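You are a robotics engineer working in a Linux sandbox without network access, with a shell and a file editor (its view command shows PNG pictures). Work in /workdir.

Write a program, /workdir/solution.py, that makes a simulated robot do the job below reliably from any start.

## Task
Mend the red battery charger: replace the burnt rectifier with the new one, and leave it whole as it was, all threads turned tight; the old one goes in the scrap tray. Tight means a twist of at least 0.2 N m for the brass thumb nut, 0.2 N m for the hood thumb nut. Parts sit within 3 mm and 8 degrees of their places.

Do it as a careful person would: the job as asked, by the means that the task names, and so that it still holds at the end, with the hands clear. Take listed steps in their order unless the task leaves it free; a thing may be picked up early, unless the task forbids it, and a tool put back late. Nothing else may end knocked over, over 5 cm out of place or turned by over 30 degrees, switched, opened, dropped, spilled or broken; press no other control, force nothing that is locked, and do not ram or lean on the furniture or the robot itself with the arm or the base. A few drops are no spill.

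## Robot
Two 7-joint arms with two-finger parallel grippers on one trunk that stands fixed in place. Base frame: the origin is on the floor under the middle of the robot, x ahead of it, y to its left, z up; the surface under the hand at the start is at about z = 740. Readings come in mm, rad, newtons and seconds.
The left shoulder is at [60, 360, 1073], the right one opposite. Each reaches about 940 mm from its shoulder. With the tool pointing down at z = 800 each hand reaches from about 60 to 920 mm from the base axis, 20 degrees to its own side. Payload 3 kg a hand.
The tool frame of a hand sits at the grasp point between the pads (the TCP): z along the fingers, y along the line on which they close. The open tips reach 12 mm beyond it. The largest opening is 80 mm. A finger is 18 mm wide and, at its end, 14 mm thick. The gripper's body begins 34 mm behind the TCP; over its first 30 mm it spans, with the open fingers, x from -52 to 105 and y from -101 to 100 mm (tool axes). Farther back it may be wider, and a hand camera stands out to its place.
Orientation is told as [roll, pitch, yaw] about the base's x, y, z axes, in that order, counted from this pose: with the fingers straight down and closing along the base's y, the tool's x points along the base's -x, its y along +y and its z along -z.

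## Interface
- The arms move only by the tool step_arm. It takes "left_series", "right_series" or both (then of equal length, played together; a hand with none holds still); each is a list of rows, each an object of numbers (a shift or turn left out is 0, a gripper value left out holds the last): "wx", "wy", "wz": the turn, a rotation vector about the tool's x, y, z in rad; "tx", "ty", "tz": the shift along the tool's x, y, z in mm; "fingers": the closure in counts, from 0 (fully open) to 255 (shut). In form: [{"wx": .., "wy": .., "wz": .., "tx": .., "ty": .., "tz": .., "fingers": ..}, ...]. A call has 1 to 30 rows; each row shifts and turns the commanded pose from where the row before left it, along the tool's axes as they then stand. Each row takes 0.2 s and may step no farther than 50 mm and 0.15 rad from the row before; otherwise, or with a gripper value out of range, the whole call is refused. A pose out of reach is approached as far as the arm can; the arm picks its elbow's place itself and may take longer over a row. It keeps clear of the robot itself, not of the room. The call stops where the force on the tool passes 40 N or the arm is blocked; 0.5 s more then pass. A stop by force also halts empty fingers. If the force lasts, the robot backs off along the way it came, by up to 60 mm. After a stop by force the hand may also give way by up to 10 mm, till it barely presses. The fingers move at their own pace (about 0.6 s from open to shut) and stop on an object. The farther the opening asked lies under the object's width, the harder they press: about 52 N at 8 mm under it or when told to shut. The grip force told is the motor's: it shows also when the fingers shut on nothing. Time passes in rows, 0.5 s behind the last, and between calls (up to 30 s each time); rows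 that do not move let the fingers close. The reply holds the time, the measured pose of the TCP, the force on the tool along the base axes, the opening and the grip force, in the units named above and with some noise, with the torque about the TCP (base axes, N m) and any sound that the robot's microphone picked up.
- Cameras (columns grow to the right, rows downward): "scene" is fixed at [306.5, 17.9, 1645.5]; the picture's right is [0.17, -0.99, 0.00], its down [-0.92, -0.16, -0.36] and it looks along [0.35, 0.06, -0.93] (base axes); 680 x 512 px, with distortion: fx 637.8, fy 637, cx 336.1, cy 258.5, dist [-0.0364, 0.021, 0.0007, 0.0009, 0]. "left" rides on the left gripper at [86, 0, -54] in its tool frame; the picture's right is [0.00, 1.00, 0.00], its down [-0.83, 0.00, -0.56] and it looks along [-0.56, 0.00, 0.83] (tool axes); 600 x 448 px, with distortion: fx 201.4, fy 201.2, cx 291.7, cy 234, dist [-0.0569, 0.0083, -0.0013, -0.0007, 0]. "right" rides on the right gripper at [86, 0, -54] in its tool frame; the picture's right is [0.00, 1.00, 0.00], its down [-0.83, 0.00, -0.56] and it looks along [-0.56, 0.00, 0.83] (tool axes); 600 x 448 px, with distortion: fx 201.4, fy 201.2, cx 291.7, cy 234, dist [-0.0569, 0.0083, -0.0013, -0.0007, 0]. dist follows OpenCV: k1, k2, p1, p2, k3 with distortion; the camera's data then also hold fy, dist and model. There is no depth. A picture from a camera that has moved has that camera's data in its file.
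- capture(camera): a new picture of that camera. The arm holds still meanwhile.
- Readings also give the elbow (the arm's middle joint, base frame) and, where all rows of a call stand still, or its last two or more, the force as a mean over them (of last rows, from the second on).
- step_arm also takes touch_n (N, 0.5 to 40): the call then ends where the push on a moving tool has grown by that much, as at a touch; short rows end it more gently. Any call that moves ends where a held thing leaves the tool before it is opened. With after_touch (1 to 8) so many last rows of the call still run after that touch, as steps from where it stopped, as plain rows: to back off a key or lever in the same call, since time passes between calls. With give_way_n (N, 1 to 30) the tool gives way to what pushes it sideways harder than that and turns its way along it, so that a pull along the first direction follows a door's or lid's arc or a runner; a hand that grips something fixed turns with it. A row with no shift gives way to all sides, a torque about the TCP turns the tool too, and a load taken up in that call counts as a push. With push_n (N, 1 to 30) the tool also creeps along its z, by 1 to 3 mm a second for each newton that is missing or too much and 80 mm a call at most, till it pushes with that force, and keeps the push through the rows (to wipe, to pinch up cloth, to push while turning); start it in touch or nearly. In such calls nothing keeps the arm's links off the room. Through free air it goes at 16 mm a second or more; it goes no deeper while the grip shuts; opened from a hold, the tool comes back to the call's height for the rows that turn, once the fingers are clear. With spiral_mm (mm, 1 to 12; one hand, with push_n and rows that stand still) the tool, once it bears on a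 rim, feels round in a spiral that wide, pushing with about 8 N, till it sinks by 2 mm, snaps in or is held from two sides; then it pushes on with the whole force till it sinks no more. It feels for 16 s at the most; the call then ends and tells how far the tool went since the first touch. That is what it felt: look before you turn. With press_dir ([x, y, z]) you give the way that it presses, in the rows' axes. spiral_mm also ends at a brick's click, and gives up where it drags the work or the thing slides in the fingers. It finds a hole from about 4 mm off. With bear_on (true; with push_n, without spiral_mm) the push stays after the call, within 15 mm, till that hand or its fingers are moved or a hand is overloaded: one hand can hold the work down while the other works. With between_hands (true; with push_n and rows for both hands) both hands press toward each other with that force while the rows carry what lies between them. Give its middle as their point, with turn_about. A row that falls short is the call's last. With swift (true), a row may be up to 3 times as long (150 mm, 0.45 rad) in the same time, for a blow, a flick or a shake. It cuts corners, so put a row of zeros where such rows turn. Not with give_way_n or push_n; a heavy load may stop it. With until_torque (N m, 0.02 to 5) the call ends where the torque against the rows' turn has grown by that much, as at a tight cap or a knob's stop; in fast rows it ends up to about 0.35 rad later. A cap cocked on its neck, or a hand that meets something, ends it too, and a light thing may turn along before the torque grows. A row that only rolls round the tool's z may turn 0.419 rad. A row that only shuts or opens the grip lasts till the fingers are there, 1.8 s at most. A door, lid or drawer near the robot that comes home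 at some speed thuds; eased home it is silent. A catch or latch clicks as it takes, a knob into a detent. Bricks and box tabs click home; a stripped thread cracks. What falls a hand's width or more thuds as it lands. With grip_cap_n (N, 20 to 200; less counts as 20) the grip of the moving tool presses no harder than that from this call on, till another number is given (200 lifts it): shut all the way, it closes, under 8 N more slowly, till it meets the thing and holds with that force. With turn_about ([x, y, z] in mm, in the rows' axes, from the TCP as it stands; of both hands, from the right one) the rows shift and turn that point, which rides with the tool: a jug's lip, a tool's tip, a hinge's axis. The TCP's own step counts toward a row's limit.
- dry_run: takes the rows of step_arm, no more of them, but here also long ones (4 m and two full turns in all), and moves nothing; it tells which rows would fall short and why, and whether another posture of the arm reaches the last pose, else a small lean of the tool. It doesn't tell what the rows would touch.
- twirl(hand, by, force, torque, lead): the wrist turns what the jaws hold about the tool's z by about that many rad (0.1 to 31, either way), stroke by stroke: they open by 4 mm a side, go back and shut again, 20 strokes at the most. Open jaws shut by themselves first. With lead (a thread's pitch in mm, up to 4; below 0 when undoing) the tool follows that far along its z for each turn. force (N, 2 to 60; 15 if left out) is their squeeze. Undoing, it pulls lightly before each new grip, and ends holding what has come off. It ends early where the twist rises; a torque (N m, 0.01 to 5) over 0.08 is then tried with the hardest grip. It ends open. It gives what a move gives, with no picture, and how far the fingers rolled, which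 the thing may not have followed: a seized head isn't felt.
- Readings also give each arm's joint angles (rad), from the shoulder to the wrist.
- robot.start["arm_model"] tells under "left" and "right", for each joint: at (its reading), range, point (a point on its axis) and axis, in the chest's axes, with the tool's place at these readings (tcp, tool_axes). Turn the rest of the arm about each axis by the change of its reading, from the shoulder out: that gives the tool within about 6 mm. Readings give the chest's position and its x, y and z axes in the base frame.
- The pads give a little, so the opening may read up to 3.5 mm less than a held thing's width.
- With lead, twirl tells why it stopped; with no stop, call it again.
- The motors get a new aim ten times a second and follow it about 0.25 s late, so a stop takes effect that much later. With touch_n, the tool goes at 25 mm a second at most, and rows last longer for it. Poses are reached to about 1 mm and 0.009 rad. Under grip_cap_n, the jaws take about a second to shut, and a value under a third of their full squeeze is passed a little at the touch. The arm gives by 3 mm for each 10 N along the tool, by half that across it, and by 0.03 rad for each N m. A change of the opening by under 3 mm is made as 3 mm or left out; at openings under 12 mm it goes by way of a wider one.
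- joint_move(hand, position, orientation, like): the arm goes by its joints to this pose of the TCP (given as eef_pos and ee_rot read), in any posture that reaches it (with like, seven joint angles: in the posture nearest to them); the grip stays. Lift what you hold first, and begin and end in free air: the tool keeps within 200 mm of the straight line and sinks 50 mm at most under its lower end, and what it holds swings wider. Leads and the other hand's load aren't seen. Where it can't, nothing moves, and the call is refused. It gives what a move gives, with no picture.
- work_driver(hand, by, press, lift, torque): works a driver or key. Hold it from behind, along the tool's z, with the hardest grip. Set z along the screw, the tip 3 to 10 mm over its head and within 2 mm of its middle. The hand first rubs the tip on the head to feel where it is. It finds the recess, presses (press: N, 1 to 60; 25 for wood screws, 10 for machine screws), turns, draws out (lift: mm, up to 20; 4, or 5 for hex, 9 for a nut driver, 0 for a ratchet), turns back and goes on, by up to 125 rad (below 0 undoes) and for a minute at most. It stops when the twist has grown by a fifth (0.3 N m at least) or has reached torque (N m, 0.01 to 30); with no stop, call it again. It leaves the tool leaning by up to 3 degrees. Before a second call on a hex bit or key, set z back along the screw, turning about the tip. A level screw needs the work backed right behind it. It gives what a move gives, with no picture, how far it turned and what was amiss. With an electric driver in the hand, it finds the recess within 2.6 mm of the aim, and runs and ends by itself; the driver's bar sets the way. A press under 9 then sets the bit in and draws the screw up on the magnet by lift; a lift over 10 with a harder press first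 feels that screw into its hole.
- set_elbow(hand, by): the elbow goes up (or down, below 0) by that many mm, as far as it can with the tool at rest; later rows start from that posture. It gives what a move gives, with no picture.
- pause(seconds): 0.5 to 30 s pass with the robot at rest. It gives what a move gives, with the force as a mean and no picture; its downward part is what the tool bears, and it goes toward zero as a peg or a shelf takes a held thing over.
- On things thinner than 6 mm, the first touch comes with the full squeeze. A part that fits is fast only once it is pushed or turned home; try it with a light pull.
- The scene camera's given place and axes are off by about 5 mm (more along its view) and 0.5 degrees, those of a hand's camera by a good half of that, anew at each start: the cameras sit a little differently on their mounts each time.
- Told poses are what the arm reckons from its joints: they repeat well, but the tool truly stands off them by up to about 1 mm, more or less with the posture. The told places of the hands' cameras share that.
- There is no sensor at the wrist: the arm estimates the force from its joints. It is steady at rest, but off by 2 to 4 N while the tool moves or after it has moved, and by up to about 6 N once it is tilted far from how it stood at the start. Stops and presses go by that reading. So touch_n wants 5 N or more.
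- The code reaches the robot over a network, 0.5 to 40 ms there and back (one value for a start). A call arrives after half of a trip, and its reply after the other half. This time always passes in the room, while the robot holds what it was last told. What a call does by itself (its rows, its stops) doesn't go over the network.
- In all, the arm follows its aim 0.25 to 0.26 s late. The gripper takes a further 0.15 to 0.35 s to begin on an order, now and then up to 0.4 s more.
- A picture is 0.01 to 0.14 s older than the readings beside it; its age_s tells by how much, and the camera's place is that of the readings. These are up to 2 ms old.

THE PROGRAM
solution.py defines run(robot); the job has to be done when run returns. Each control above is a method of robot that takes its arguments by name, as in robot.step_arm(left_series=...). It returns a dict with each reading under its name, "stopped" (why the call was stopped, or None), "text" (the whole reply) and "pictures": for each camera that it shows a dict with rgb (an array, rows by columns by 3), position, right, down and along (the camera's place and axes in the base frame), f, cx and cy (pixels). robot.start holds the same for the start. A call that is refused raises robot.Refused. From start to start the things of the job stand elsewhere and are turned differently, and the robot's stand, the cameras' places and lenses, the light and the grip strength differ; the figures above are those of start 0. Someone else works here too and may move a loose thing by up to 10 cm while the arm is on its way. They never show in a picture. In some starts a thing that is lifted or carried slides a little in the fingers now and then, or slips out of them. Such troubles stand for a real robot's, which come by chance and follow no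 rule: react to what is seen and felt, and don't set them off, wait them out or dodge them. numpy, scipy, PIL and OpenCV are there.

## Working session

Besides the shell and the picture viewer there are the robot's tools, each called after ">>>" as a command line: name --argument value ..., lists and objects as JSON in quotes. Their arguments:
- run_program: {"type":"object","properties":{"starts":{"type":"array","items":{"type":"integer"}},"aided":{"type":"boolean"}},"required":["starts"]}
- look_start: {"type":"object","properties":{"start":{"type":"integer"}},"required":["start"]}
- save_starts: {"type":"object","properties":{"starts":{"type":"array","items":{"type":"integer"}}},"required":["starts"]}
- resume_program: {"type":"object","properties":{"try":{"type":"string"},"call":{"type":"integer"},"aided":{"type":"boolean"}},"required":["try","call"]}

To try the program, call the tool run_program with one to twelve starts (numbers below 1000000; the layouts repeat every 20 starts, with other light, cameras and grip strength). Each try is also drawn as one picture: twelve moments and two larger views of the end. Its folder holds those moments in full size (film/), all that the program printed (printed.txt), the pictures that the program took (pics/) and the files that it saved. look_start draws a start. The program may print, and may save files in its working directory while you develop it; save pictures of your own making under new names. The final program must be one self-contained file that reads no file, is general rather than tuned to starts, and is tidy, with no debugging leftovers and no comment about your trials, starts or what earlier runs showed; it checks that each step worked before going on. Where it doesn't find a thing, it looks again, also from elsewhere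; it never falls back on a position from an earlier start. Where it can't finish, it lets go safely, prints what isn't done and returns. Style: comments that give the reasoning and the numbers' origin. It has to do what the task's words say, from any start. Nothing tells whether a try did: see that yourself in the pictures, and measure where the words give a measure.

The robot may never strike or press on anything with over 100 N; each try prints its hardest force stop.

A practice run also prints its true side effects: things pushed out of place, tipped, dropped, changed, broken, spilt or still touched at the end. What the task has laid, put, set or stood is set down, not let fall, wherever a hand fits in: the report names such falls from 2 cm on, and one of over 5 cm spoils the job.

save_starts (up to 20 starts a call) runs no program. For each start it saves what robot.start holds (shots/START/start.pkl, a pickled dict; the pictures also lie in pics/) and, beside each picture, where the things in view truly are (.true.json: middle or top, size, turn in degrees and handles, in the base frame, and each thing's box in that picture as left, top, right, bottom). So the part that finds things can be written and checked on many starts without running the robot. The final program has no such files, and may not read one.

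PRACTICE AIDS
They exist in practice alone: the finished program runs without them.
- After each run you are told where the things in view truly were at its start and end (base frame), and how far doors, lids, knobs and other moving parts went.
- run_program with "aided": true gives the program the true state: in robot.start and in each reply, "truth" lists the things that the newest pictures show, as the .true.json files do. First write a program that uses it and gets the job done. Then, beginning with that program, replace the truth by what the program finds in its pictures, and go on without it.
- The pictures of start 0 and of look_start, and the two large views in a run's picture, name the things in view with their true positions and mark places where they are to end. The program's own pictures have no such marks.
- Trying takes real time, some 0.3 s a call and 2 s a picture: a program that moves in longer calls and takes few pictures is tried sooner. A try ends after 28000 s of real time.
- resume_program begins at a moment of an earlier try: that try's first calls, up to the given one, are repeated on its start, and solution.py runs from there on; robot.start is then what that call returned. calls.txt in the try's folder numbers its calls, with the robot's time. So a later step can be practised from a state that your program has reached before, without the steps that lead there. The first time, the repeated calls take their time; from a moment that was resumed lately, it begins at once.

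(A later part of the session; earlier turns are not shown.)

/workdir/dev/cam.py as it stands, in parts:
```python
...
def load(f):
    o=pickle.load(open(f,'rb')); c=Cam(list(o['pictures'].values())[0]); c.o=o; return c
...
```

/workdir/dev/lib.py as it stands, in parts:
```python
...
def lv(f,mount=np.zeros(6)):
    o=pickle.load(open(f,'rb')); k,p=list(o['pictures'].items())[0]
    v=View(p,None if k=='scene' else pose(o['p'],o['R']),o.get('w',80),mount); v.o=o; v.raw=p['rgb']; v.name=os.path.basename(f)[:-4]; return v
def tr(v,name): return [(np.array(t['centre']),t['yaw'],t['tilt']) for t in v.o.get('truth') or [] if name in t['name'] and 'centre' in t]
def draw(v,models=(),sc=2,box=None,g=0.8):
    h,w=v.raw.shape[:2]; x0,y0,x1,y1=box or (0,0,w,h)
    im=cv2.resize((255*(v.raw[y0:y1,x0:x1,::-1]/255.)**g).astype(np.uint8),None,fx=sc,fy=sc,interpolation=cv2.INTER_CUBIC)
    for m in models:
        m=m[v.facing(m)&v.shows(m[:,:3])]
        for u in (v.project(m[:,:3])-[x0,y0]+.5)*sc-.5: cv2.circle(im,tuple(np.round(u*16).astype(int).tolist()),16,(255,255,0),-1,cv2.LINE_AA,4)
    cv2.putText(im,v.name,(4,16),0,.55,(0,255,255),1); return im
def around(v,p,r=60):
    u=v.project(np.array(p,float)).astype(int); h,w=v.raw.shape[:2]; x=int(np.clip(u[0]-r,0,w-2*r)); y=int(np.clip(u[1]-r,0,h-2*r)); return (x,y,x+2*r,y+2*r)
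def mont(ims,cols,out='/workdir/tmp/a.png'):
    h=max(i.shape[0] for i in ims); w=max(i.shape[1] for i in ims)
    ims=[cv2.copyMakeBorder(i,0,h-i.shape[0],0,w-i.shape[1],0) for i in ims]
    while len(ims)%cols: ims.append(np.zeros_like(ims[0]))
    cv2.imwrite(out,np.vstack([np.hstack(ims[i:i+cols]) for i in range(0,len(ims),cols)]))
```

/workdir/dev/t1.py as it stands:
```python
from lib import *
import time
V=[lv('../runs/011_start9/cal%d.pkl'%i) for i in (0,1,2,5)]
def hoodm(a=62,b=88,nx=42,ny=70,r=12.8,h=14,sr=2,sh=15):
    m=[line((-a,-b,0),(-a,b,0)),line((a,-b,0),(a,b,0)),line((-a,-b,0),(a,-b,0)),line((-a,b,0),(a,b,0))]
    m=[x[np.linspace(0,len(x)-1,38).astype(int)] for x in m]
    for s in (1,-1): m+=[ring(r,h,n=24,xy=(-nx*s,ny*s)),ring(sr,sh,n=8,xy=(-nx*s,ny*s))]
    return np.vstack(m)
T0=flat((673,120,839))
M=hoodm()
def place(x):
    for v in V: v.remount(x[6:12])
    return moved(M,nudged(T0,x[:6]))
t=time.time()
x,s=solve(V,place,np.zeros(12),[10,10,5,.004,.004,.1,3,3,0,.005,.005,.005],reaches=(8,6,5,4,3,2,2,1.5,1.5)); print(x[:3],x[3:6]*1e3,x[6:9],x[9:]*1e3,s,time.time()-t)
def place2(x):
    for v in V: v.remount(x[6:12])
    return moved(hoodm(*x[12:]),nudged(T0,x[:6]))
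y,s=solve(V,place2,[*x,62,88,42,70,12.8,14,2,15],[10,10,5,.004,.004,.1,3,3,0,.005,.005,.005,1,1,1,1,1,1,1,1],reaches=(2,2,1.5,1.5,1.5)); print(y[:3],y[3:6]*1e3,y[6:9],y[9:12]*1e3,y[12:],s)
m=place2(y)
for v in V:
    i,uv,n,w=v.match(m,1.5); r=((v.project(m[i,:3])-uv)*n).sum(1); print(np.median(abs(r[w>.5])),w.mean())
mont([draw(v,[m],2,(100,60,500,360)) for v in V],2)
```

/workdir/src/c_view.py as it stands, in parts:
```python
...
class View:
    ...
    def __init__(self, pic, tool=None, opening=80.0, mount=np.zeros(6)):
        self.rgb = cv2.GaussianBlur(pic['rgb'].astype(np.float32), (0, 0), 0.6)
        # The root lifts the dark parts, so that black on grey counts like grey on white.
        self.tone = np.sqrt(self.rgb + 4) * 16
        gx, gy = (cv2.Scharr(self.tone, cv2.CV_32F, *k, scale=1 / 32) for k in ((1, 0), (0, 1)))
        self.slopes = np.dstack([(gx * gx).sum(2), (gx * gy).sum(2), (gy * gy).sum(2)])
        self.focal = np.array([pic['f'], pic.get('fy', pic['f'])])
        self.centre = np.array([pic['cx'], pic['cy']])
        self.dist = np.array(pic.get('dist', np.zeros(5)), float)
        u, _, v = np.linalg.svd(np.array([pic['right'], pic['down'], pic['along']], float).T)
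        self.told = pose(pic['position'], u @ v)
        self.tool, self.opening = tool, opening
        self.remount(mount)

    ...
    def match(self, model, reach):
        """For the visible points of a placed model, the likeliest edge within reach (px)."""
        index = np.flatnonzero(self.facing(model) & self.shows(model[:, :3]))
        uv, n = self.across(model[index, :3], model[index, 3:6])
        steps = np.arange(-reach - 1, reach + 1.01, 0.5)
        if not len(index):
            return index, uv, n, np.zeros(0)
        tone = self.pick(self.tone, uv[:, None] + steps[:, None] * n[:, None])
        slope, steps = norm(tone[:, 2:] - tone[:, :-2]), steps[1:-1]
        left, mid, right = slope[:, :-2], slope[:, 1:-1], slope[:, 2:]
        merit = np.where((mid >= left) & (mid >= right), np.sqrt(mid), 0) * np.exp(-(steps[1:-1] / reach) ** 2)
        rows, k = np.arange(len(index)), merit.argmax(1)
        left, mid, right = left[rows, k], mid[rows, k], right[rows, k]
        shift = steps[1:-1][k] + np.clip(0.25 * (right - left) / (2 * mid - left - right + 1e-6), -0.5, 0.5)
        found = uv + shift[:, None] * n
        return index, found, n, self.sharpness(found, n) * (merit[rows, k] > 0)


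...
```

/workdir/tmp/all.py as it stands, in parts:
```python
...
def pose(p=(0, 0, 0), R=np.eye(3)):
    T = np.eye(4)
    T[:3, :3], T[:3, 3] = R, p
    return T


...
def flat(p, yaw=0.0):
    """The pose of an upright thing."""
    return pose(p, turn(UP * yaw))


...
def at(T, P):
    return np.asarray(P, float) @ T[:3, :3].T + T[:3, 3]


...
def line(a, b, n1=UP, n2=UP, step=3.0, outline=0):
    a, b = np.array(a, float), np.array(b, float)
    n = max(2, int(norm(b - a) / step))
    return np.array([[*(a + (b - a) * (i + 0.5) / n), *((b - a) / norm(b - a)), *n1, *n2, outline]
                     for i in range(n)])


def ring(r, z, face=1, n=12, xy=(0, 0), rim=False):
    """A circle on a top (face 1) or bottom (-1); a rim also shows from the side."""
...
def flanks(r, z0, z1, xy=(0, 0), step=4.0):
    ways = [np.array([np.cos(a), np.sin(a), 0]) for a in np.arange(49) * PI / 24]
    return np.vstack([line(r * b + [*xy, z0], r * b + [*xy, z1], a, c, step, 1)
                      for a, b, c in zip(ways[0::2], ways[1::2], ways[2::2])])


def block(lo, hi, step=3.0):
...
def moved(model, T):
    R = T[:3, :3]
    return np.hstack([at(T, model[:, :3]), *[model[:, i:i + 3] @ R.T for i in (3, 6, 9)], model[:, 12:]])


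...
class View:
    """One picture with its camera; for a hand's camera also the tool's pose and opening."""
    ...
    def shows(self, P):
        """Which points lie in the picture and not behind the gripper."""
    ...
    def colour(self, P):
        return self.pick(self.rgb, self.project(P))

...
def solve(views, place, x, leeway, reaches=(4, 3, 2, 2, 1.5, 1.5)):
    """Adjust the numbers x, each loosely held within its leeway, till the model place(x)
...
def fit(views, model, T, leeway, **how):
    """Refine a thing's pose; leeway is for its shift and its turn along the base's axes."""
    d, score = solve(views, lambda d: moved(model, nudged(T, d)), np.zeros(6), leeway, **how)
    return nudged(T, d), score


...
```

View /workdir/tmp/a.png

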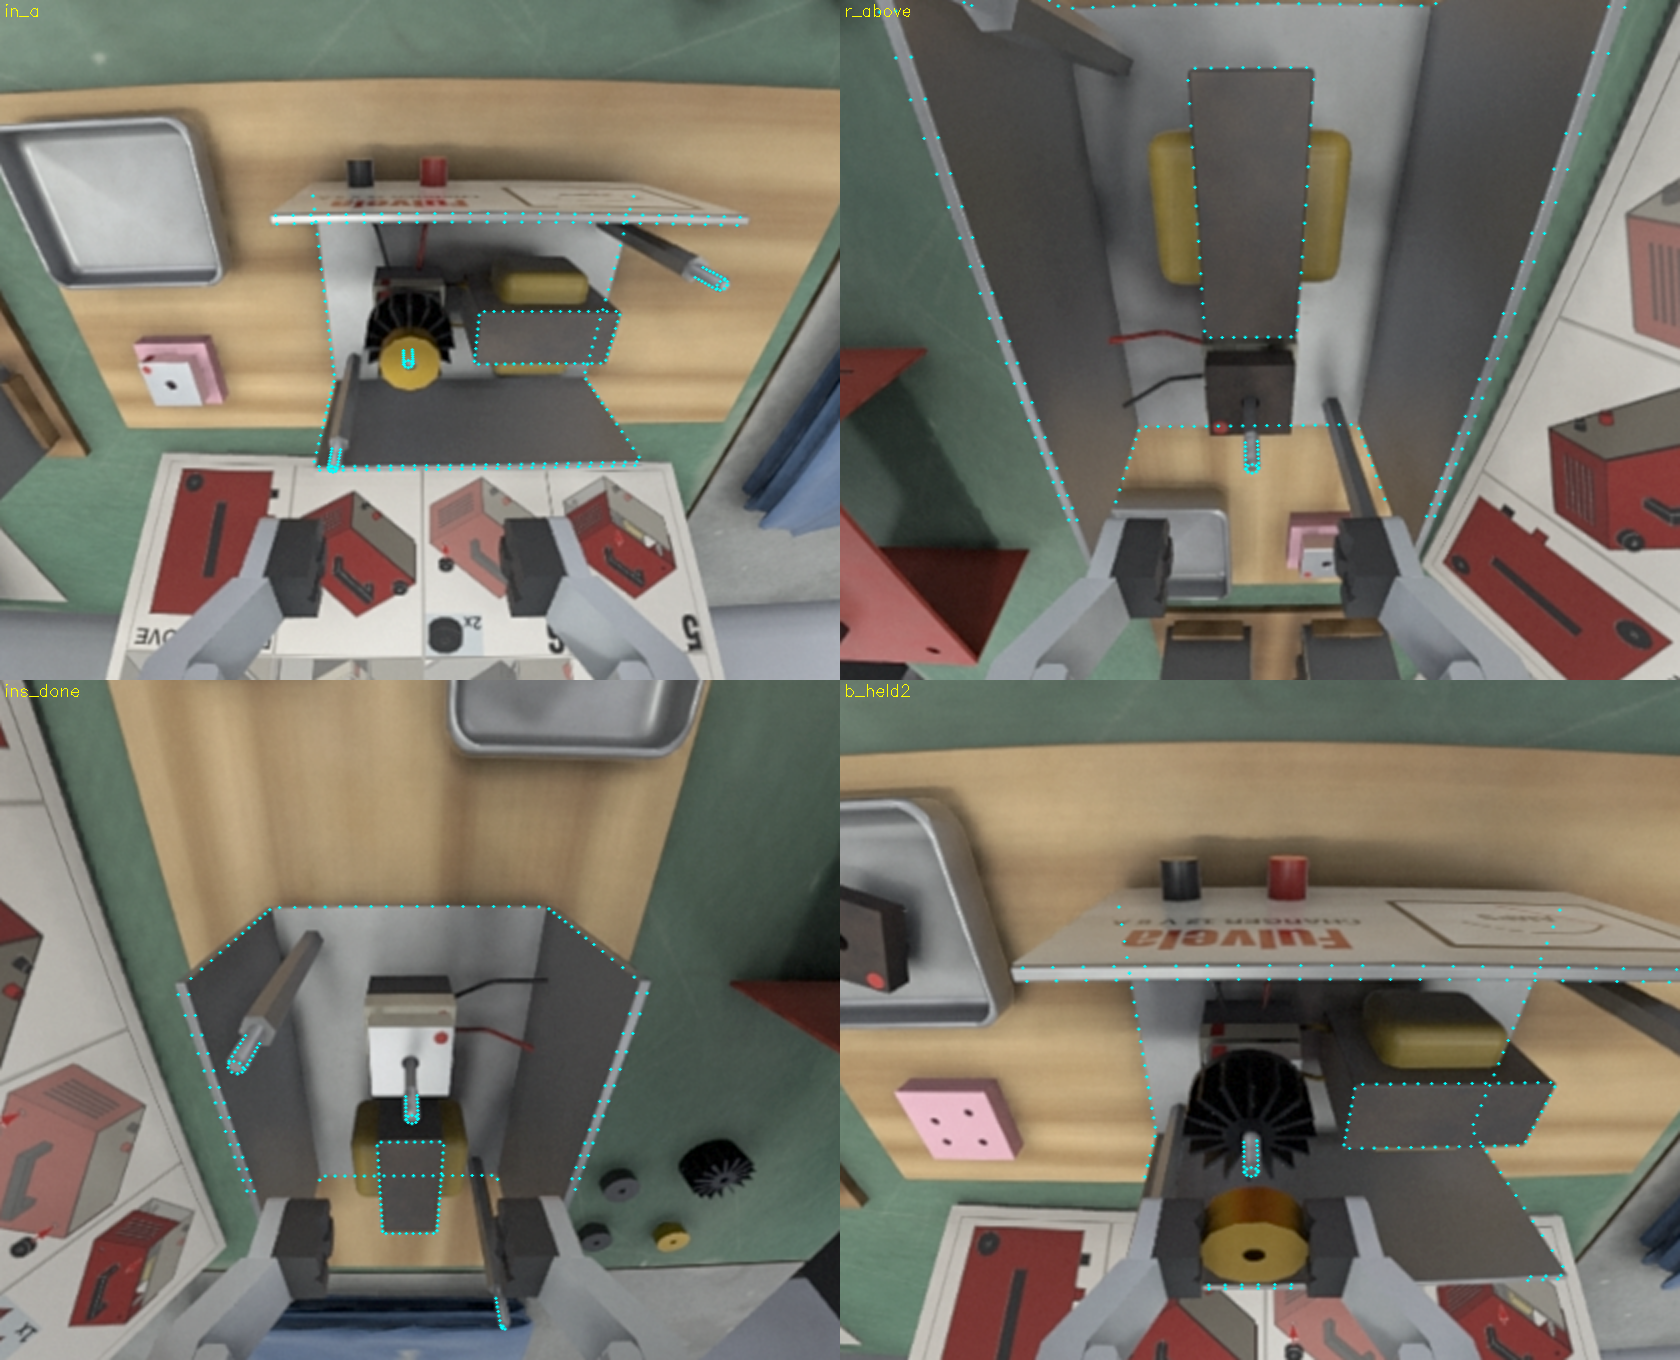

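```bash
cd /workdir/dev; cat > t3.py <<'EOF'
from lib import *
m9=np.array([1.92,-2.75,2.4,-1.75e-3,1.27e-3,.61e-3])
ims=[]
for n in ('cal0','n1_put'):
    v=lv('../runs/011_start9/%s.pkl'%n,m9); print(v.opening)
    ys=np.arange(-110,110,.25); zs=np.arange(-45,20,.25)
    P=np.stack(np.broadcast_arrays(9.,ys[None,:],zs[:,None]),-1)
    im=np.clip(v.colour(at(v.tool,P)),0,255).astype(np.uint8)[:,:,::-1].copy()
    for y in range(-100,101,10): cv2.line(im,(int((y+110)*4),0),(int((y+110)*4),259),(0,255,255) if y%50==0 else (0,120,120),1)
    for z in range(-40,20,10): cv2.line(im,(0,int((z+45)*4)),(879,int((z+45)*4)),(0,255,255) if z==0 else (0,120,120),1)
    ims.append(cv2.resize(im,None,fx=1.8,fy=1.8))
sc=cv2.imread('../start0/pics/000_scene.png'); ims.append(cv2.resize(sc[100:400],None,fx=2.3,fy=2.3))
mont(ims,1)
EOF
python t3.py
```

```text
80.0
39.7
```

View /workdir/tmp/a.png

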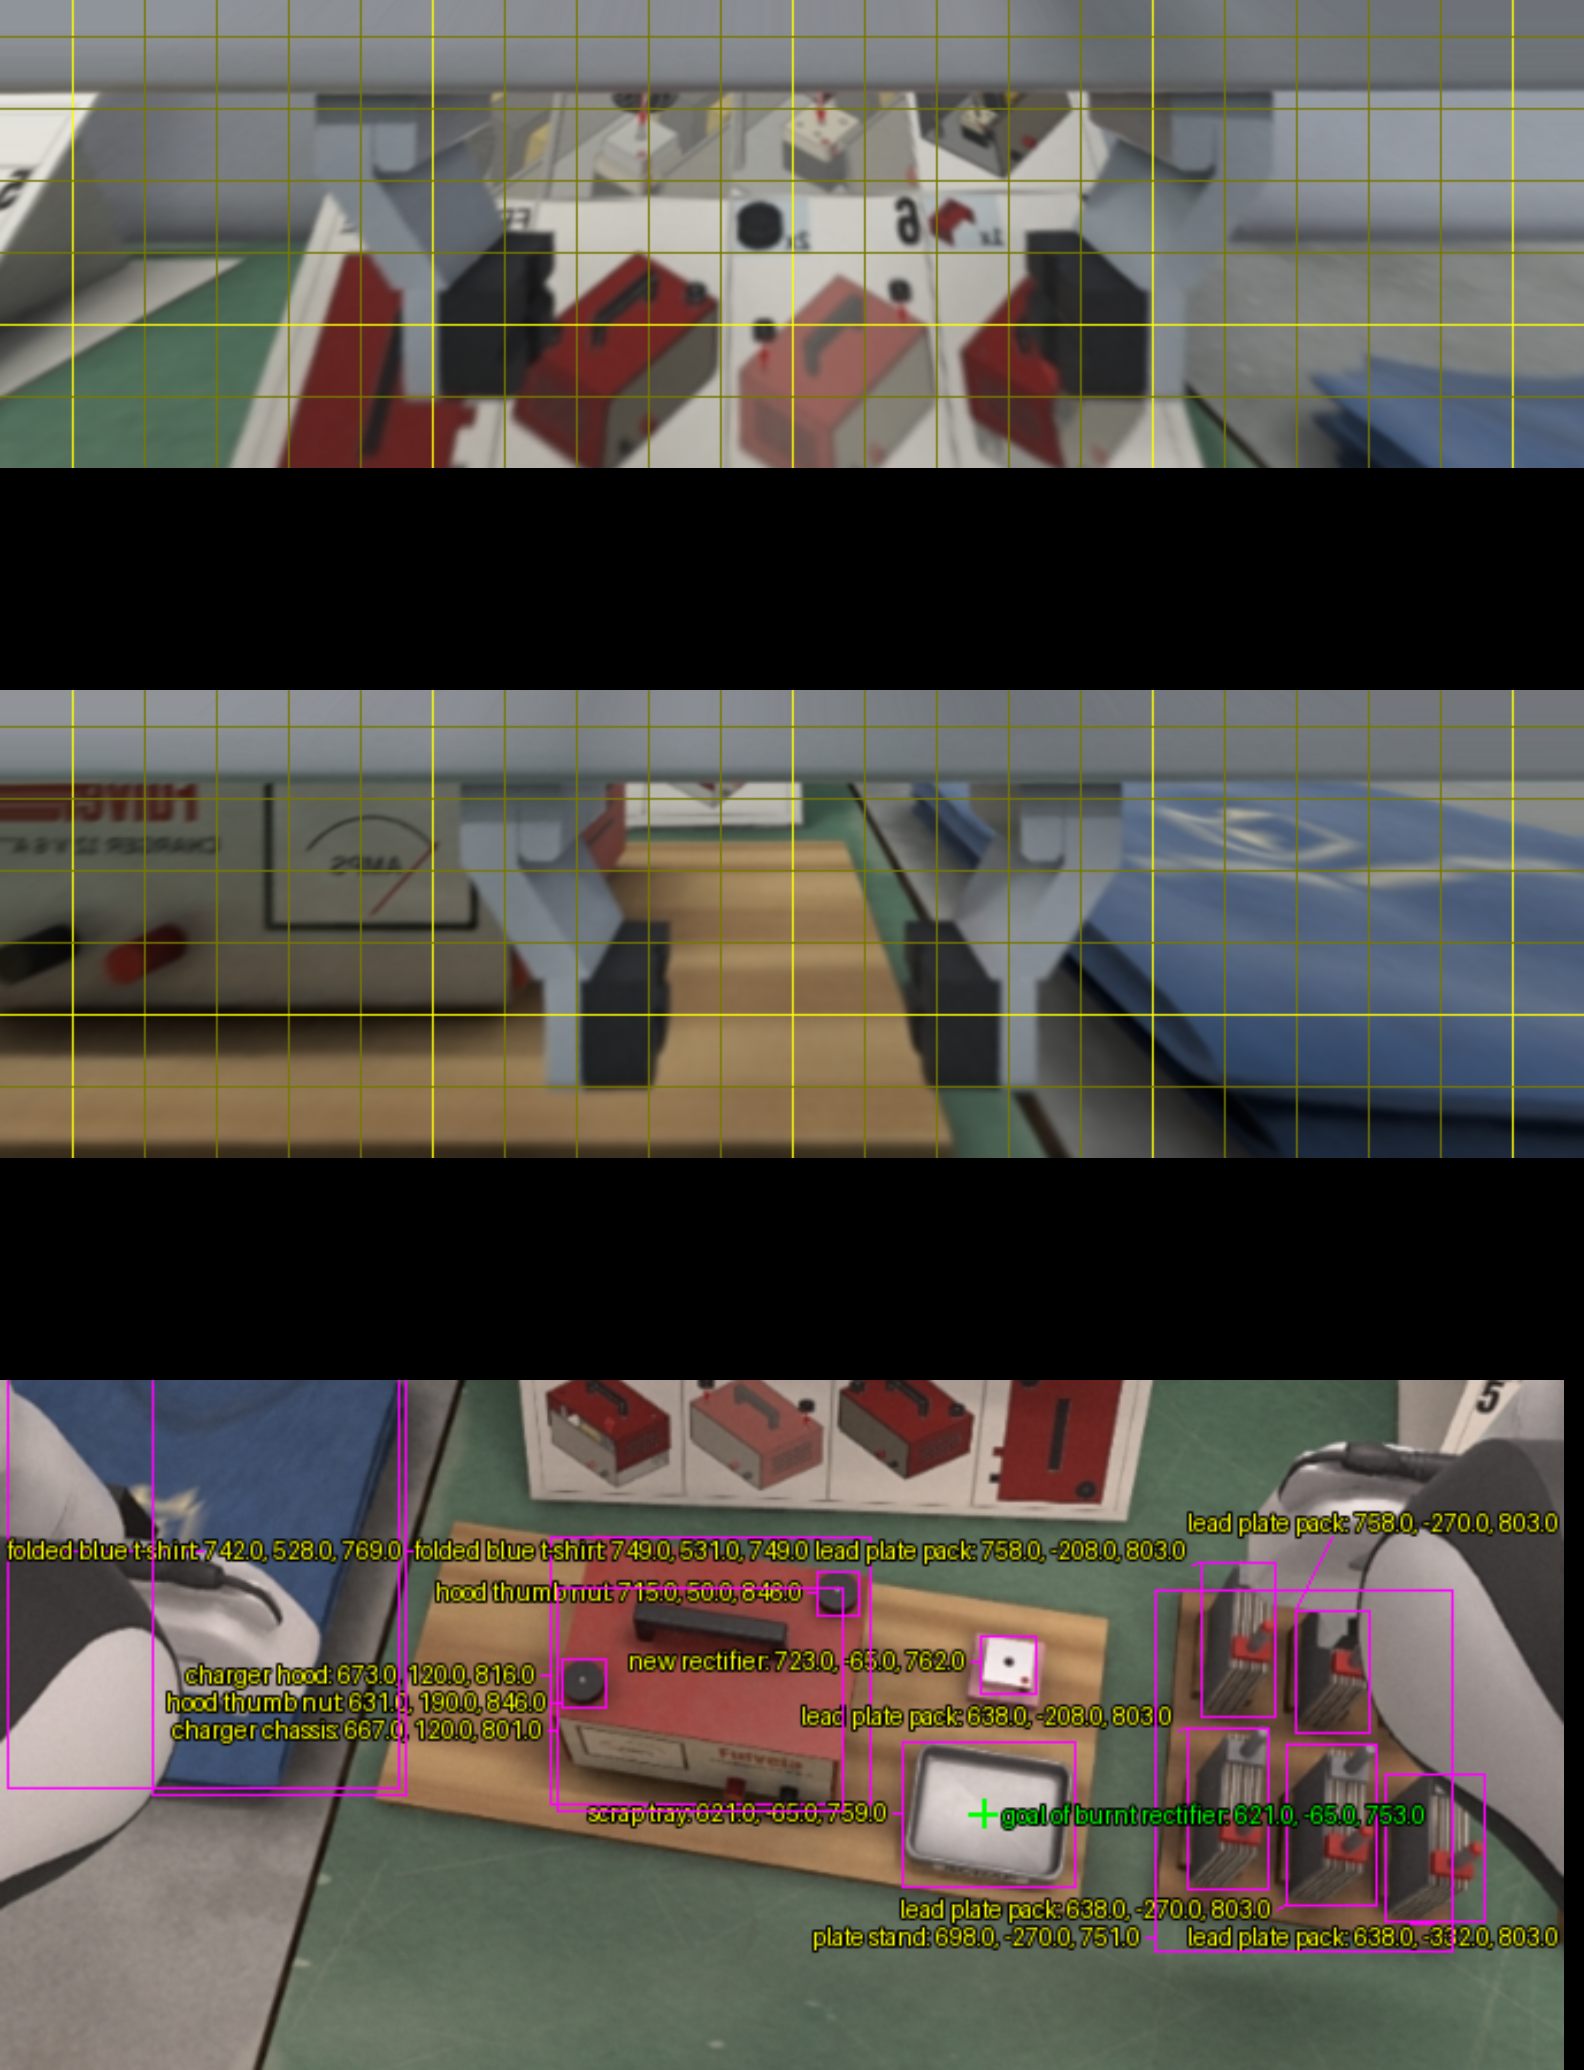

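```bash
cd /workdir/dev; cat > t4.py <<'EOF'
from lib import *
import json
def starts(i):
    s=pickle.load(open('../shots/%d/start.pkl'%i,'rb')); V=[]
    for k,p in s['pictures'].items():
        tool=None if k=='scene' else pose(s[k+'_eef_pos'],Rotation.from_euler('xyz',s[k+'_ee_rot']).as_matrix()@np.diag([-1.,1,-1]))
        v=View(p,tool); v.raw=p['rgb']; v.name='%d %s'%(i,k); V.append(v)
    H=None
    for f in glob.glob('../shots/%d/pics/*.true.json'%i)+glob.glob('../shots/%d/*.true.json'%i):
        j=json.load(open(f)); j=j if isinstance(j,list) else j.get('things',j)
        for t in j:
            if t['name']=='charger hood': H=np.array(t['centre'][:2])
    return V,H
if __name__=='__main__':
  for i in range(20):
    V,H=starts(i)
    for v in V:
        if 'right' not in v.name: continue
        out=[]
        for d,z in (((-30,-30),839),((-150,-150),740),((0,-225),749),((-52,-185),753),((58,-177),773)):
            P=np.array([*(H+d),z]); out.append(str(v.colour(P).astype(int)) if v.shows(P) else '-')
        print(v.name,H,*out,'body',v.rgb[430:440,250:350].mean((0,1)).astype(int))
EOF
python t4.py
```

```text
0 right [673. 120.] [158  78  71] [ 88 102  86] [177 141  99] [158 153 151] [186 176 174] body [165 157 152]
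1 right [623. 120.] [184 106  94] [ 92 107  88] [192 154 106] [140 136 131] [254 248 242] body [182 176 173]
2 right [673. 120.] [163  87  79] [ 90 117 101] [174 156 119] [166 177 181] [187 199 202] body [167 175 174]
3 right [623.  70.] [157  87  82] [67 81 69] [160 134 102] [165 166 167] [212 213 218] body [159 154 151]
4 right [623. 120.] [156  83  78] [59 71 61] [158 132  96] [177 179 182] [197 199 204] body [150 148 147]
5 right [723. 170.] [159  75  64] [ 92 110  91] [174 144 104] [150 148 144] [173 166 156] body [152 149 144]
6 right [623.  70.] [157  83  72] [79 96 81] [168 137  93] [148 145 140] [192 190 186] body [150 152 155]
7 right [623.  20.] [157  70  63] [ 94 112  96] [188 153 112] [164 162 164] [205 197 201] body [177 170 169]
8 right [723. 120.] [165  83  74] [ 97 120 100] [176 151 110] [159 162 160] [180 176 168] body [155 154 149]
9 right [673. 120.] [168  82  74] [100 121 104] [177 157 129] [187 187 185] [201 201 201] body [155 156 161]
10 right [623.  20.] [159  88  83] [79 94 79] [167 136  96] [156 152 152] [221 214 215] body [165 158 155]
11 right [623.  20.] [173  83  72] [116 143 120] [208 176 126] [177 181 180] [192 170 137] body [202 195 187]
12 right [623.  70.] [150  82  76] [73 89 80] [162 131  94] [111 111 113] [218 215 215] body [139 140 147]
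13 right [623.  70.] [143  69  63] [77 95 81] [146 127  97] [143 145 144] [161 157 158] body [145 142 139]
14 right [623.  70.] [169  86  77] [103 125 107] [189 156 111] [171 171 170] [171 151 124] body [155 152 154]
15 right [623.  20.] [164  97  96] [ 94 116 105] [166 141 107] [133 137 144] [222 228 240] body [165 165 169]
16 right [623.  20.] [141  65  61] [ 86 107  96] [104  97  90] [129 132 137] [147 149 157] body [133 137 151]
17 right [623.  70.] [140  71  63] [60 76 66] [154 128  89] [165 166 161] [170 169 167] body [137 144 153]
18 right [673. 120.] [165  80  72] [ 95 115 100] [187 158 113] [158 160 162] [184 174 167] body [186 187 192]
19 right [623.  70.] [160  99  92] [ 81 103  88] [174 148 108] [113 117 118] [223 213 212] body [157 160 164]
```

```bash
cd /workdir/dev; cat > t5.py <<'EOF'
from lib import *
import copy
m9=np.array([1.92,-2.75,2.4,-1.75e-3,1.27e-3,.61e-3])
def L(r,n): return lv('../runs/%s_start9/%s.pkl'%(r,n),m9)
def nutm(r=12.8,h=7,hr=2.6): return np.vstack([ring(r,h,1,24,rim=True),ring(r,-h,-1,24,rim=True),flanks(r,-7,7),ring(hr,h,1,10),ring(hr,-h,-1,10)])
def sinkm(r=21,h=9.5,hr=3.2,hub=8): return np.vstack([ring(r,-h,-1,40,rim=True),flanks(r,-9.5,9.5,step=3),ring(hr,h,1,12),ring(hub,h,1,12)])
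def recm(a=16,h=6,hr=3.3,dx=11.5,dy=11.5,dr=2.8): return np.vstack([block((-a,-a,-h),(a,a,h),3.1),ring(hr,h,1,12),ring(hr,-h,-1,12),ring(dr,h,1,8,(-dx,-dy))])
ims=[]
def go(f,x0,cases):
    for v,p,lee in cases:
        T0=flat(p)
        T,s=fit([v],f(*x0),T0,lee)
        x,s2=solve([v],lambda x:moved(f(*x),T),x0,[.3]*len(x0),reaches=(2,1.5,1.5))
        print(v.name,T[:3,3],Rotation.from_matrix(T[:3,:3]).as_rotvec(),'tcp',v.tool[:3,3],round(s,2),'|',x,round(s2,2))
        ims.append(draw(v,[moved(f(*x0),T)],3,around(v,T[:3,3],50)))
F=[3,3,0,0,0,0]; G=[3,3,3,.05,.05,0]
go(nutm,[12.8,7,2.6],[(L('012','b_above'),(459,291,747),F),(L('012','b_above'),(523,289,747),F),(L('011','n1_put'),(523,289,747),F),(L('012','b_held2'),(674,84,851),G),(L('011','n1_held'),L('011','n1_held').tool[:3,3]-[0,0,7],G),(L('011','in_a'),(673,84,827),F)])
go(sinkm,[21,9.5,3.2,8],[(L('012','s_above2'),(458,210,749.5),F),(L('012','s_held2'),(673,84,851),G),(L('011','s_above'),(673,84,810.5),F),(L('011','s_held'),L('011','s_held').tool[:3,3]-[0,0,11.5],G)])
F=[3,3,0,0,0,.1];G=[3,3,3,.05,.05,.05]
go(recm,[16,6,3.3,11.5,11.5,2.8],[(L('011','r_above'),(673,84,795),F),(L('011','r_held'),L('011','r_held').tool[:3,3]-[0,0,9],G),(L('011','new_above'),(723,-65,767),F),(L('012','ins_above'),(673,85,856),G),(L('012','ins_done'),(673,84,795),F)])
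mont(ims,5)
EOF
python t5.py
```

```text
b_above [458.51 290.78 747.  ] [0. 0. 0.] tcp [458.1 290.  799.8] 0.6 | [12.72  7.    2.24] 0.67
b_above [521.99 288.78 747.  ] [0. 0. 0.] tcp [458.1 290.  799.8] 0.56 | [12.63  7.01  2.41] 0.61
n1_put [522.51 289.04 747.  ] [0. 0. 0.] tcp [522.3 289.8 813.7] 0.51 | [12.63  7.11  2.32] 0.61
b_held2 [674.6   83.86 851.44] [ 0.01 -0.    0.  ] tcp [672.9  83.9 860.4] 0.62 | [12.81  7.02  2.45] 0.64
n1_held [630.61 190.29 883.52] [0.   0.01 0.  ] tcp [631.  190.4 890.2] 0.5 | [12.83  7.01  2.57] 0.49
in_a [673.19  84.37 827.  ] [0. 0. 0.] tcp [673.1  83.4 930.6] 0.55 | [13.    6.99  2.71] 0.6
s_above2 [458.25 208.9  749.5 ] [0. 0. 0.] tcp [458.1 209.5 800.5] 0.53 | [20.88  9.47  3.16  7.94] 0.56
s_held2 [672.72  81.81 849.76] [ 0.01 -0.01  0.  ] tcp [673.1  83.7 866.2] 0.67 | [20.96  9.56  3.06  8.19] 0.7
s_above [672.18  84.16 810.5 ] [0. 0. 0.] tcp [673.3  83.9 869.9] 0.33 | [21.    9.6   3.15  8.04] 0.34
s_held [673.06  82.45 853.55] [-0.01  0.    0.  ] tcp [673.1  84.5 865.8] 0.65 | [20.94  9.58  3.    8.19] 0.7
r_above [672.77  83.9  795.  ] [0.   0.   0.01] tcp [672.7  83.8 870.1] 0.61 | [15.81  5.83  3.45 11.46 11.56  2.8 ] 0.69
r_held [672.45  81.94 854.91] [ 0.01 -0.    0.01] tcp [672.3  85.3 865.2] 0.53 | [16.06  5.86  3.15 11.53 11.59  2.7 ] 0.57
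new_above [722.92 -65.62 767.  ] [ 0.  0. -0.] tcp [723.  -64.9 819.9] 0.74 | [15.88  5.92  3.07 11.43 11.29  2.6 ] 0.81
ins_above [673.51  85.47 855.26] [0.01 0.01 0.01] tcp [673.2  84.6 865.3] 0.63 | [16.04  5.89  3.1  11.72 11.29  2.66] 0.71
ins_done [672.77  84.12 795.  ] [0. 0. 0.] tcp [673.   84.6 881.5] 0.72 | [16.    5.81  3.25 11.41 11.43  2.49] 0.74
```

View /workdir/tmp/a.png

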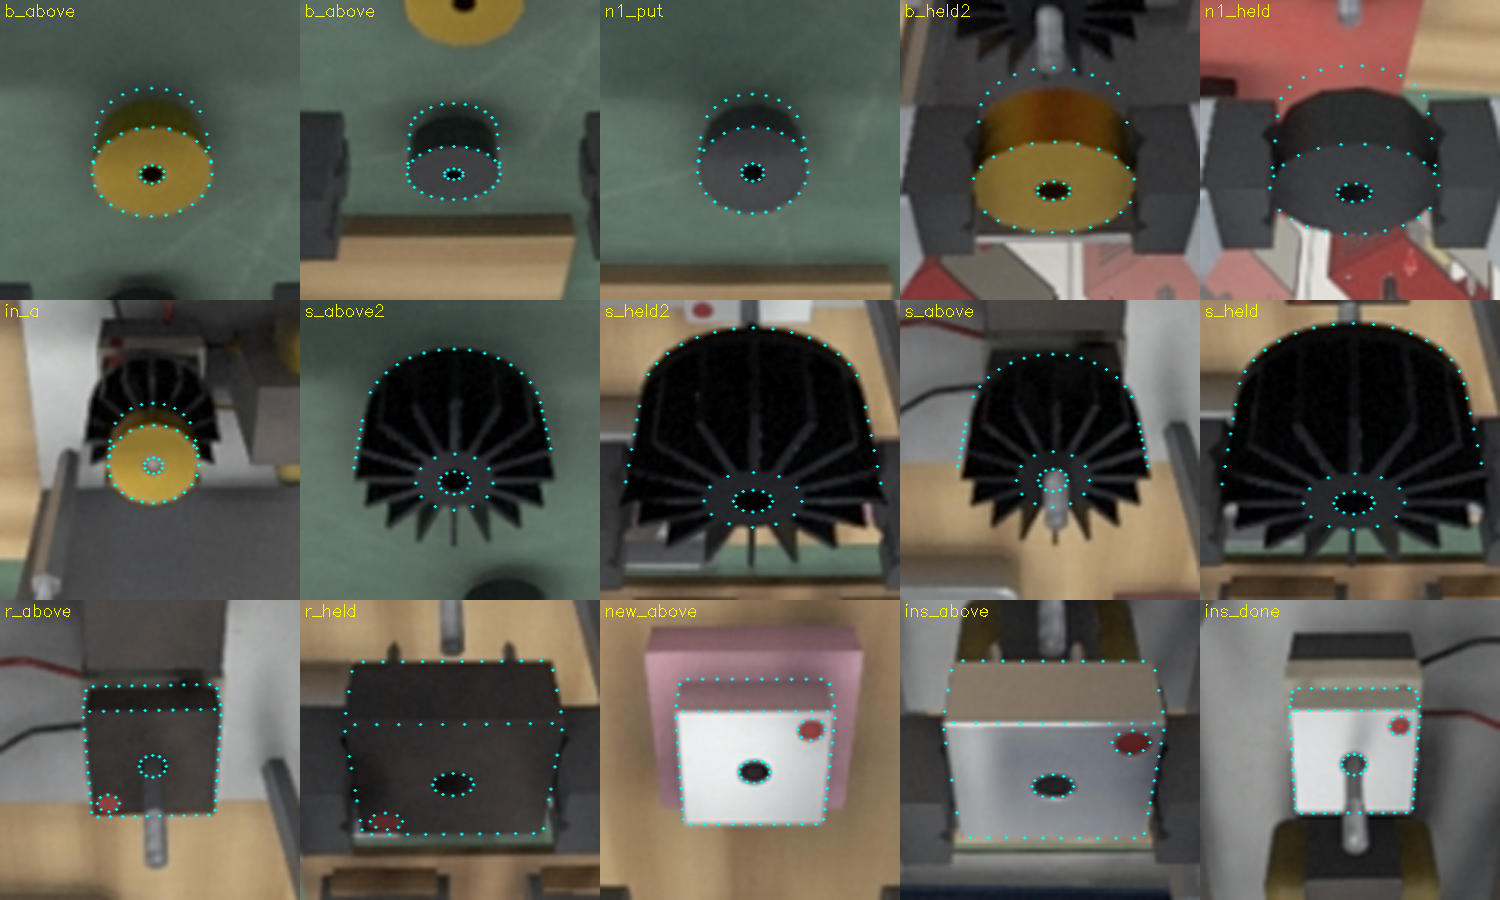

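```bash
cd /workdir/dev; sed -i 's/tone = self.pick(self.tone, uv\[:, None\] + steps\[:, None\] \* n\[:, None\])/cut = self.pick(self.rgb, uv[:, None] + steps[:, None] * n[:, None])/; s/slope, steps = norm(tone\[:, 2:\] - tone\[:, :-2\]), steps\[1:-1\]/slope, steps = norm(cut[:, 2:] - cut[:, :-2]), steps[1:-1]/; s/self.tone = /tone = /; s/cv2.Scharr(self.tone/cv2.Scharr(tone/' ../src/c_view.py; python t1.py; sed -i 's/def nutm(r=12.8,h=7,hr=2.6): return np.vstack(\[ring(r,h,1,24,rim=True),ring(r,-h,-1,24,rim=True),flanks(r,-7,7)/def nutm(r=12.8,h=2,hr=2.6): return np.vstack([ring(r,7,1,24,rim=True),ring(r,-h,-1,24,rim=True),flanks(r,-2,7),ring(hr,7,1,10)])#/; s/go(nutm,\[12.8,7,2.6\]/go(nutm,[12.8,2,2.5]/' t5.py; python t5.py;  grep -E "^(r_held|s_held|b_held|new_held)" -A1 ../runs/011_start9/printed.txt | head; python - <<'EOF'
from lib import *
for n,k in (('r_held','burnt'),('s_held','sink'),('n1_held','hood thumb'),('b_held','brass')): print(n,tr(lv('../runs/011_start9/%s.pkl'%n),k))
EOF
```

```text
[-0.02  0.22  2.54] [ 1.92 -1.73  3.28] [ 1.98 -2.73  0.  ] [-1.63  1.07  0.64] 0.6500785192197277 0.05652451515197754
[0.02 0.23 2.46] [ 1.76 -1.34  3.15] [ 2.11 -2.73  0.  ] [-1.66  0.89  0.71] [62.03 88.09 42.05 70.08 12.77 13.89  1.55 14.48] 0.6775504633713112
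0.25363312409488403 0.7881752372207281
0.1146169557828439 0.7775008289705121
0.15176404906139598 0.7226868161448216
0.15351179104841922 0.7769216046235825
b_above [458.49 290.74 747.  ] [0. 0. 0.] tcp [458.1 290.  799.8] 0.78 | [12.7   2.11  2.42] 0.8
b_above [522.27 288.74 747.  ] [0. 0. 0.] tcp [458.1 290.  799.8] 0.68 | [12.67  2.13  2.43] 0.71
n1_put [522.63 289.05 747.  ] [0. 0. 0.] tcp [522.3 289.8 813.7] 0.72 | [12.68  2.14  2.49] 0.74
b_held2 [673.84  83.74 851.88] [0.01 0.01 0.  ] tcp [672.9  83.9 860.4] 0.67 | [12.79  2.22  2.55] 0.73
n1_held [627.49 189.98 885.34] [-0.01  0.03  0.  ] tcp [631.  190.4 890.2] 0.6 | [12.8   2.04  2.61] 0.6
in_a [673.15  84.32 827.  ] [0. 0. 0.] tcp [673.1  83.4 930.6] 0.69 | [12.96  2.08  2.54] 0.71
s_above2 [457.98 208.94 749.5 ] [0. 0. 0.] tcp [458.1 209.5 800.5] 0.62 | [20.99  9.31  3.04  8.06] 0.67
s_held2 [672.74  82.61 850.4 ] [-0.   -0.01  0.  ] tcp [673.1  83.7 866.2] 0.69 | [20.98  9.53  3.11  8.15] 0.71
s_above [672.89  83.46 810.5 ] [0. 0. 0.] tcp [673.3  83.9 869.9] 0.43 | [20.88  9.48  3.13  7.98] 0.46
s_held [673.01  83.19 854.09] [-0.01 -0.01  0.  ] tcp [673.1  84.5 865.8] 0.68 | [20.98  9.53  3.12  8.01] 0.7
r_above [672.86  83.79 795.  ] [0.   0.   0.01] tcp [672.7  83.8 870.1] 0.67 | [15.9   5.82  3.52 11.45 11.58  2.72] 0.72
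r_held [672.4   82.08 854.98] [ 0. -0.  0.] tcp [672.3  85.3 865.2] 0.57 | [16.09  5.91  3.22 11.58 11.61  2.74] 0.59
new_above [722.94 -65.57 767.  ] [ 0.  0. -0.] tcp [723.  -64.9 819.9] 0.76 | [15.79  5.96  3.31 11.43 11.33  2.68] 0.82
ins_above [673.42  86.14 855.08] [0.04 0.01 0.01] tcp [673.2  84.6 865.3] 0.65 | [16.    5.96  3.26 11.74 11.23  2.73] 0.7
ins_done [672.89  84.05 795.  ] [0. 0. 0.] tcp [673.   84.6 881.5] 0.73 | [15.91  5.92  3.35 11.43 11.41  2.58] 0.76
r_held [(array([673.,  84., 852.]), -90.0, 0)]
s_held [(array([673.,  84., 854.]), -90.0, 0)]
n1_held [(array([631., 190., 883.]), 87.0, 0), (array([715.,  50., 846.]), -90.0, 0)]
b_held [(array([673.,  85., 865.]), 86.0, 0)]
```

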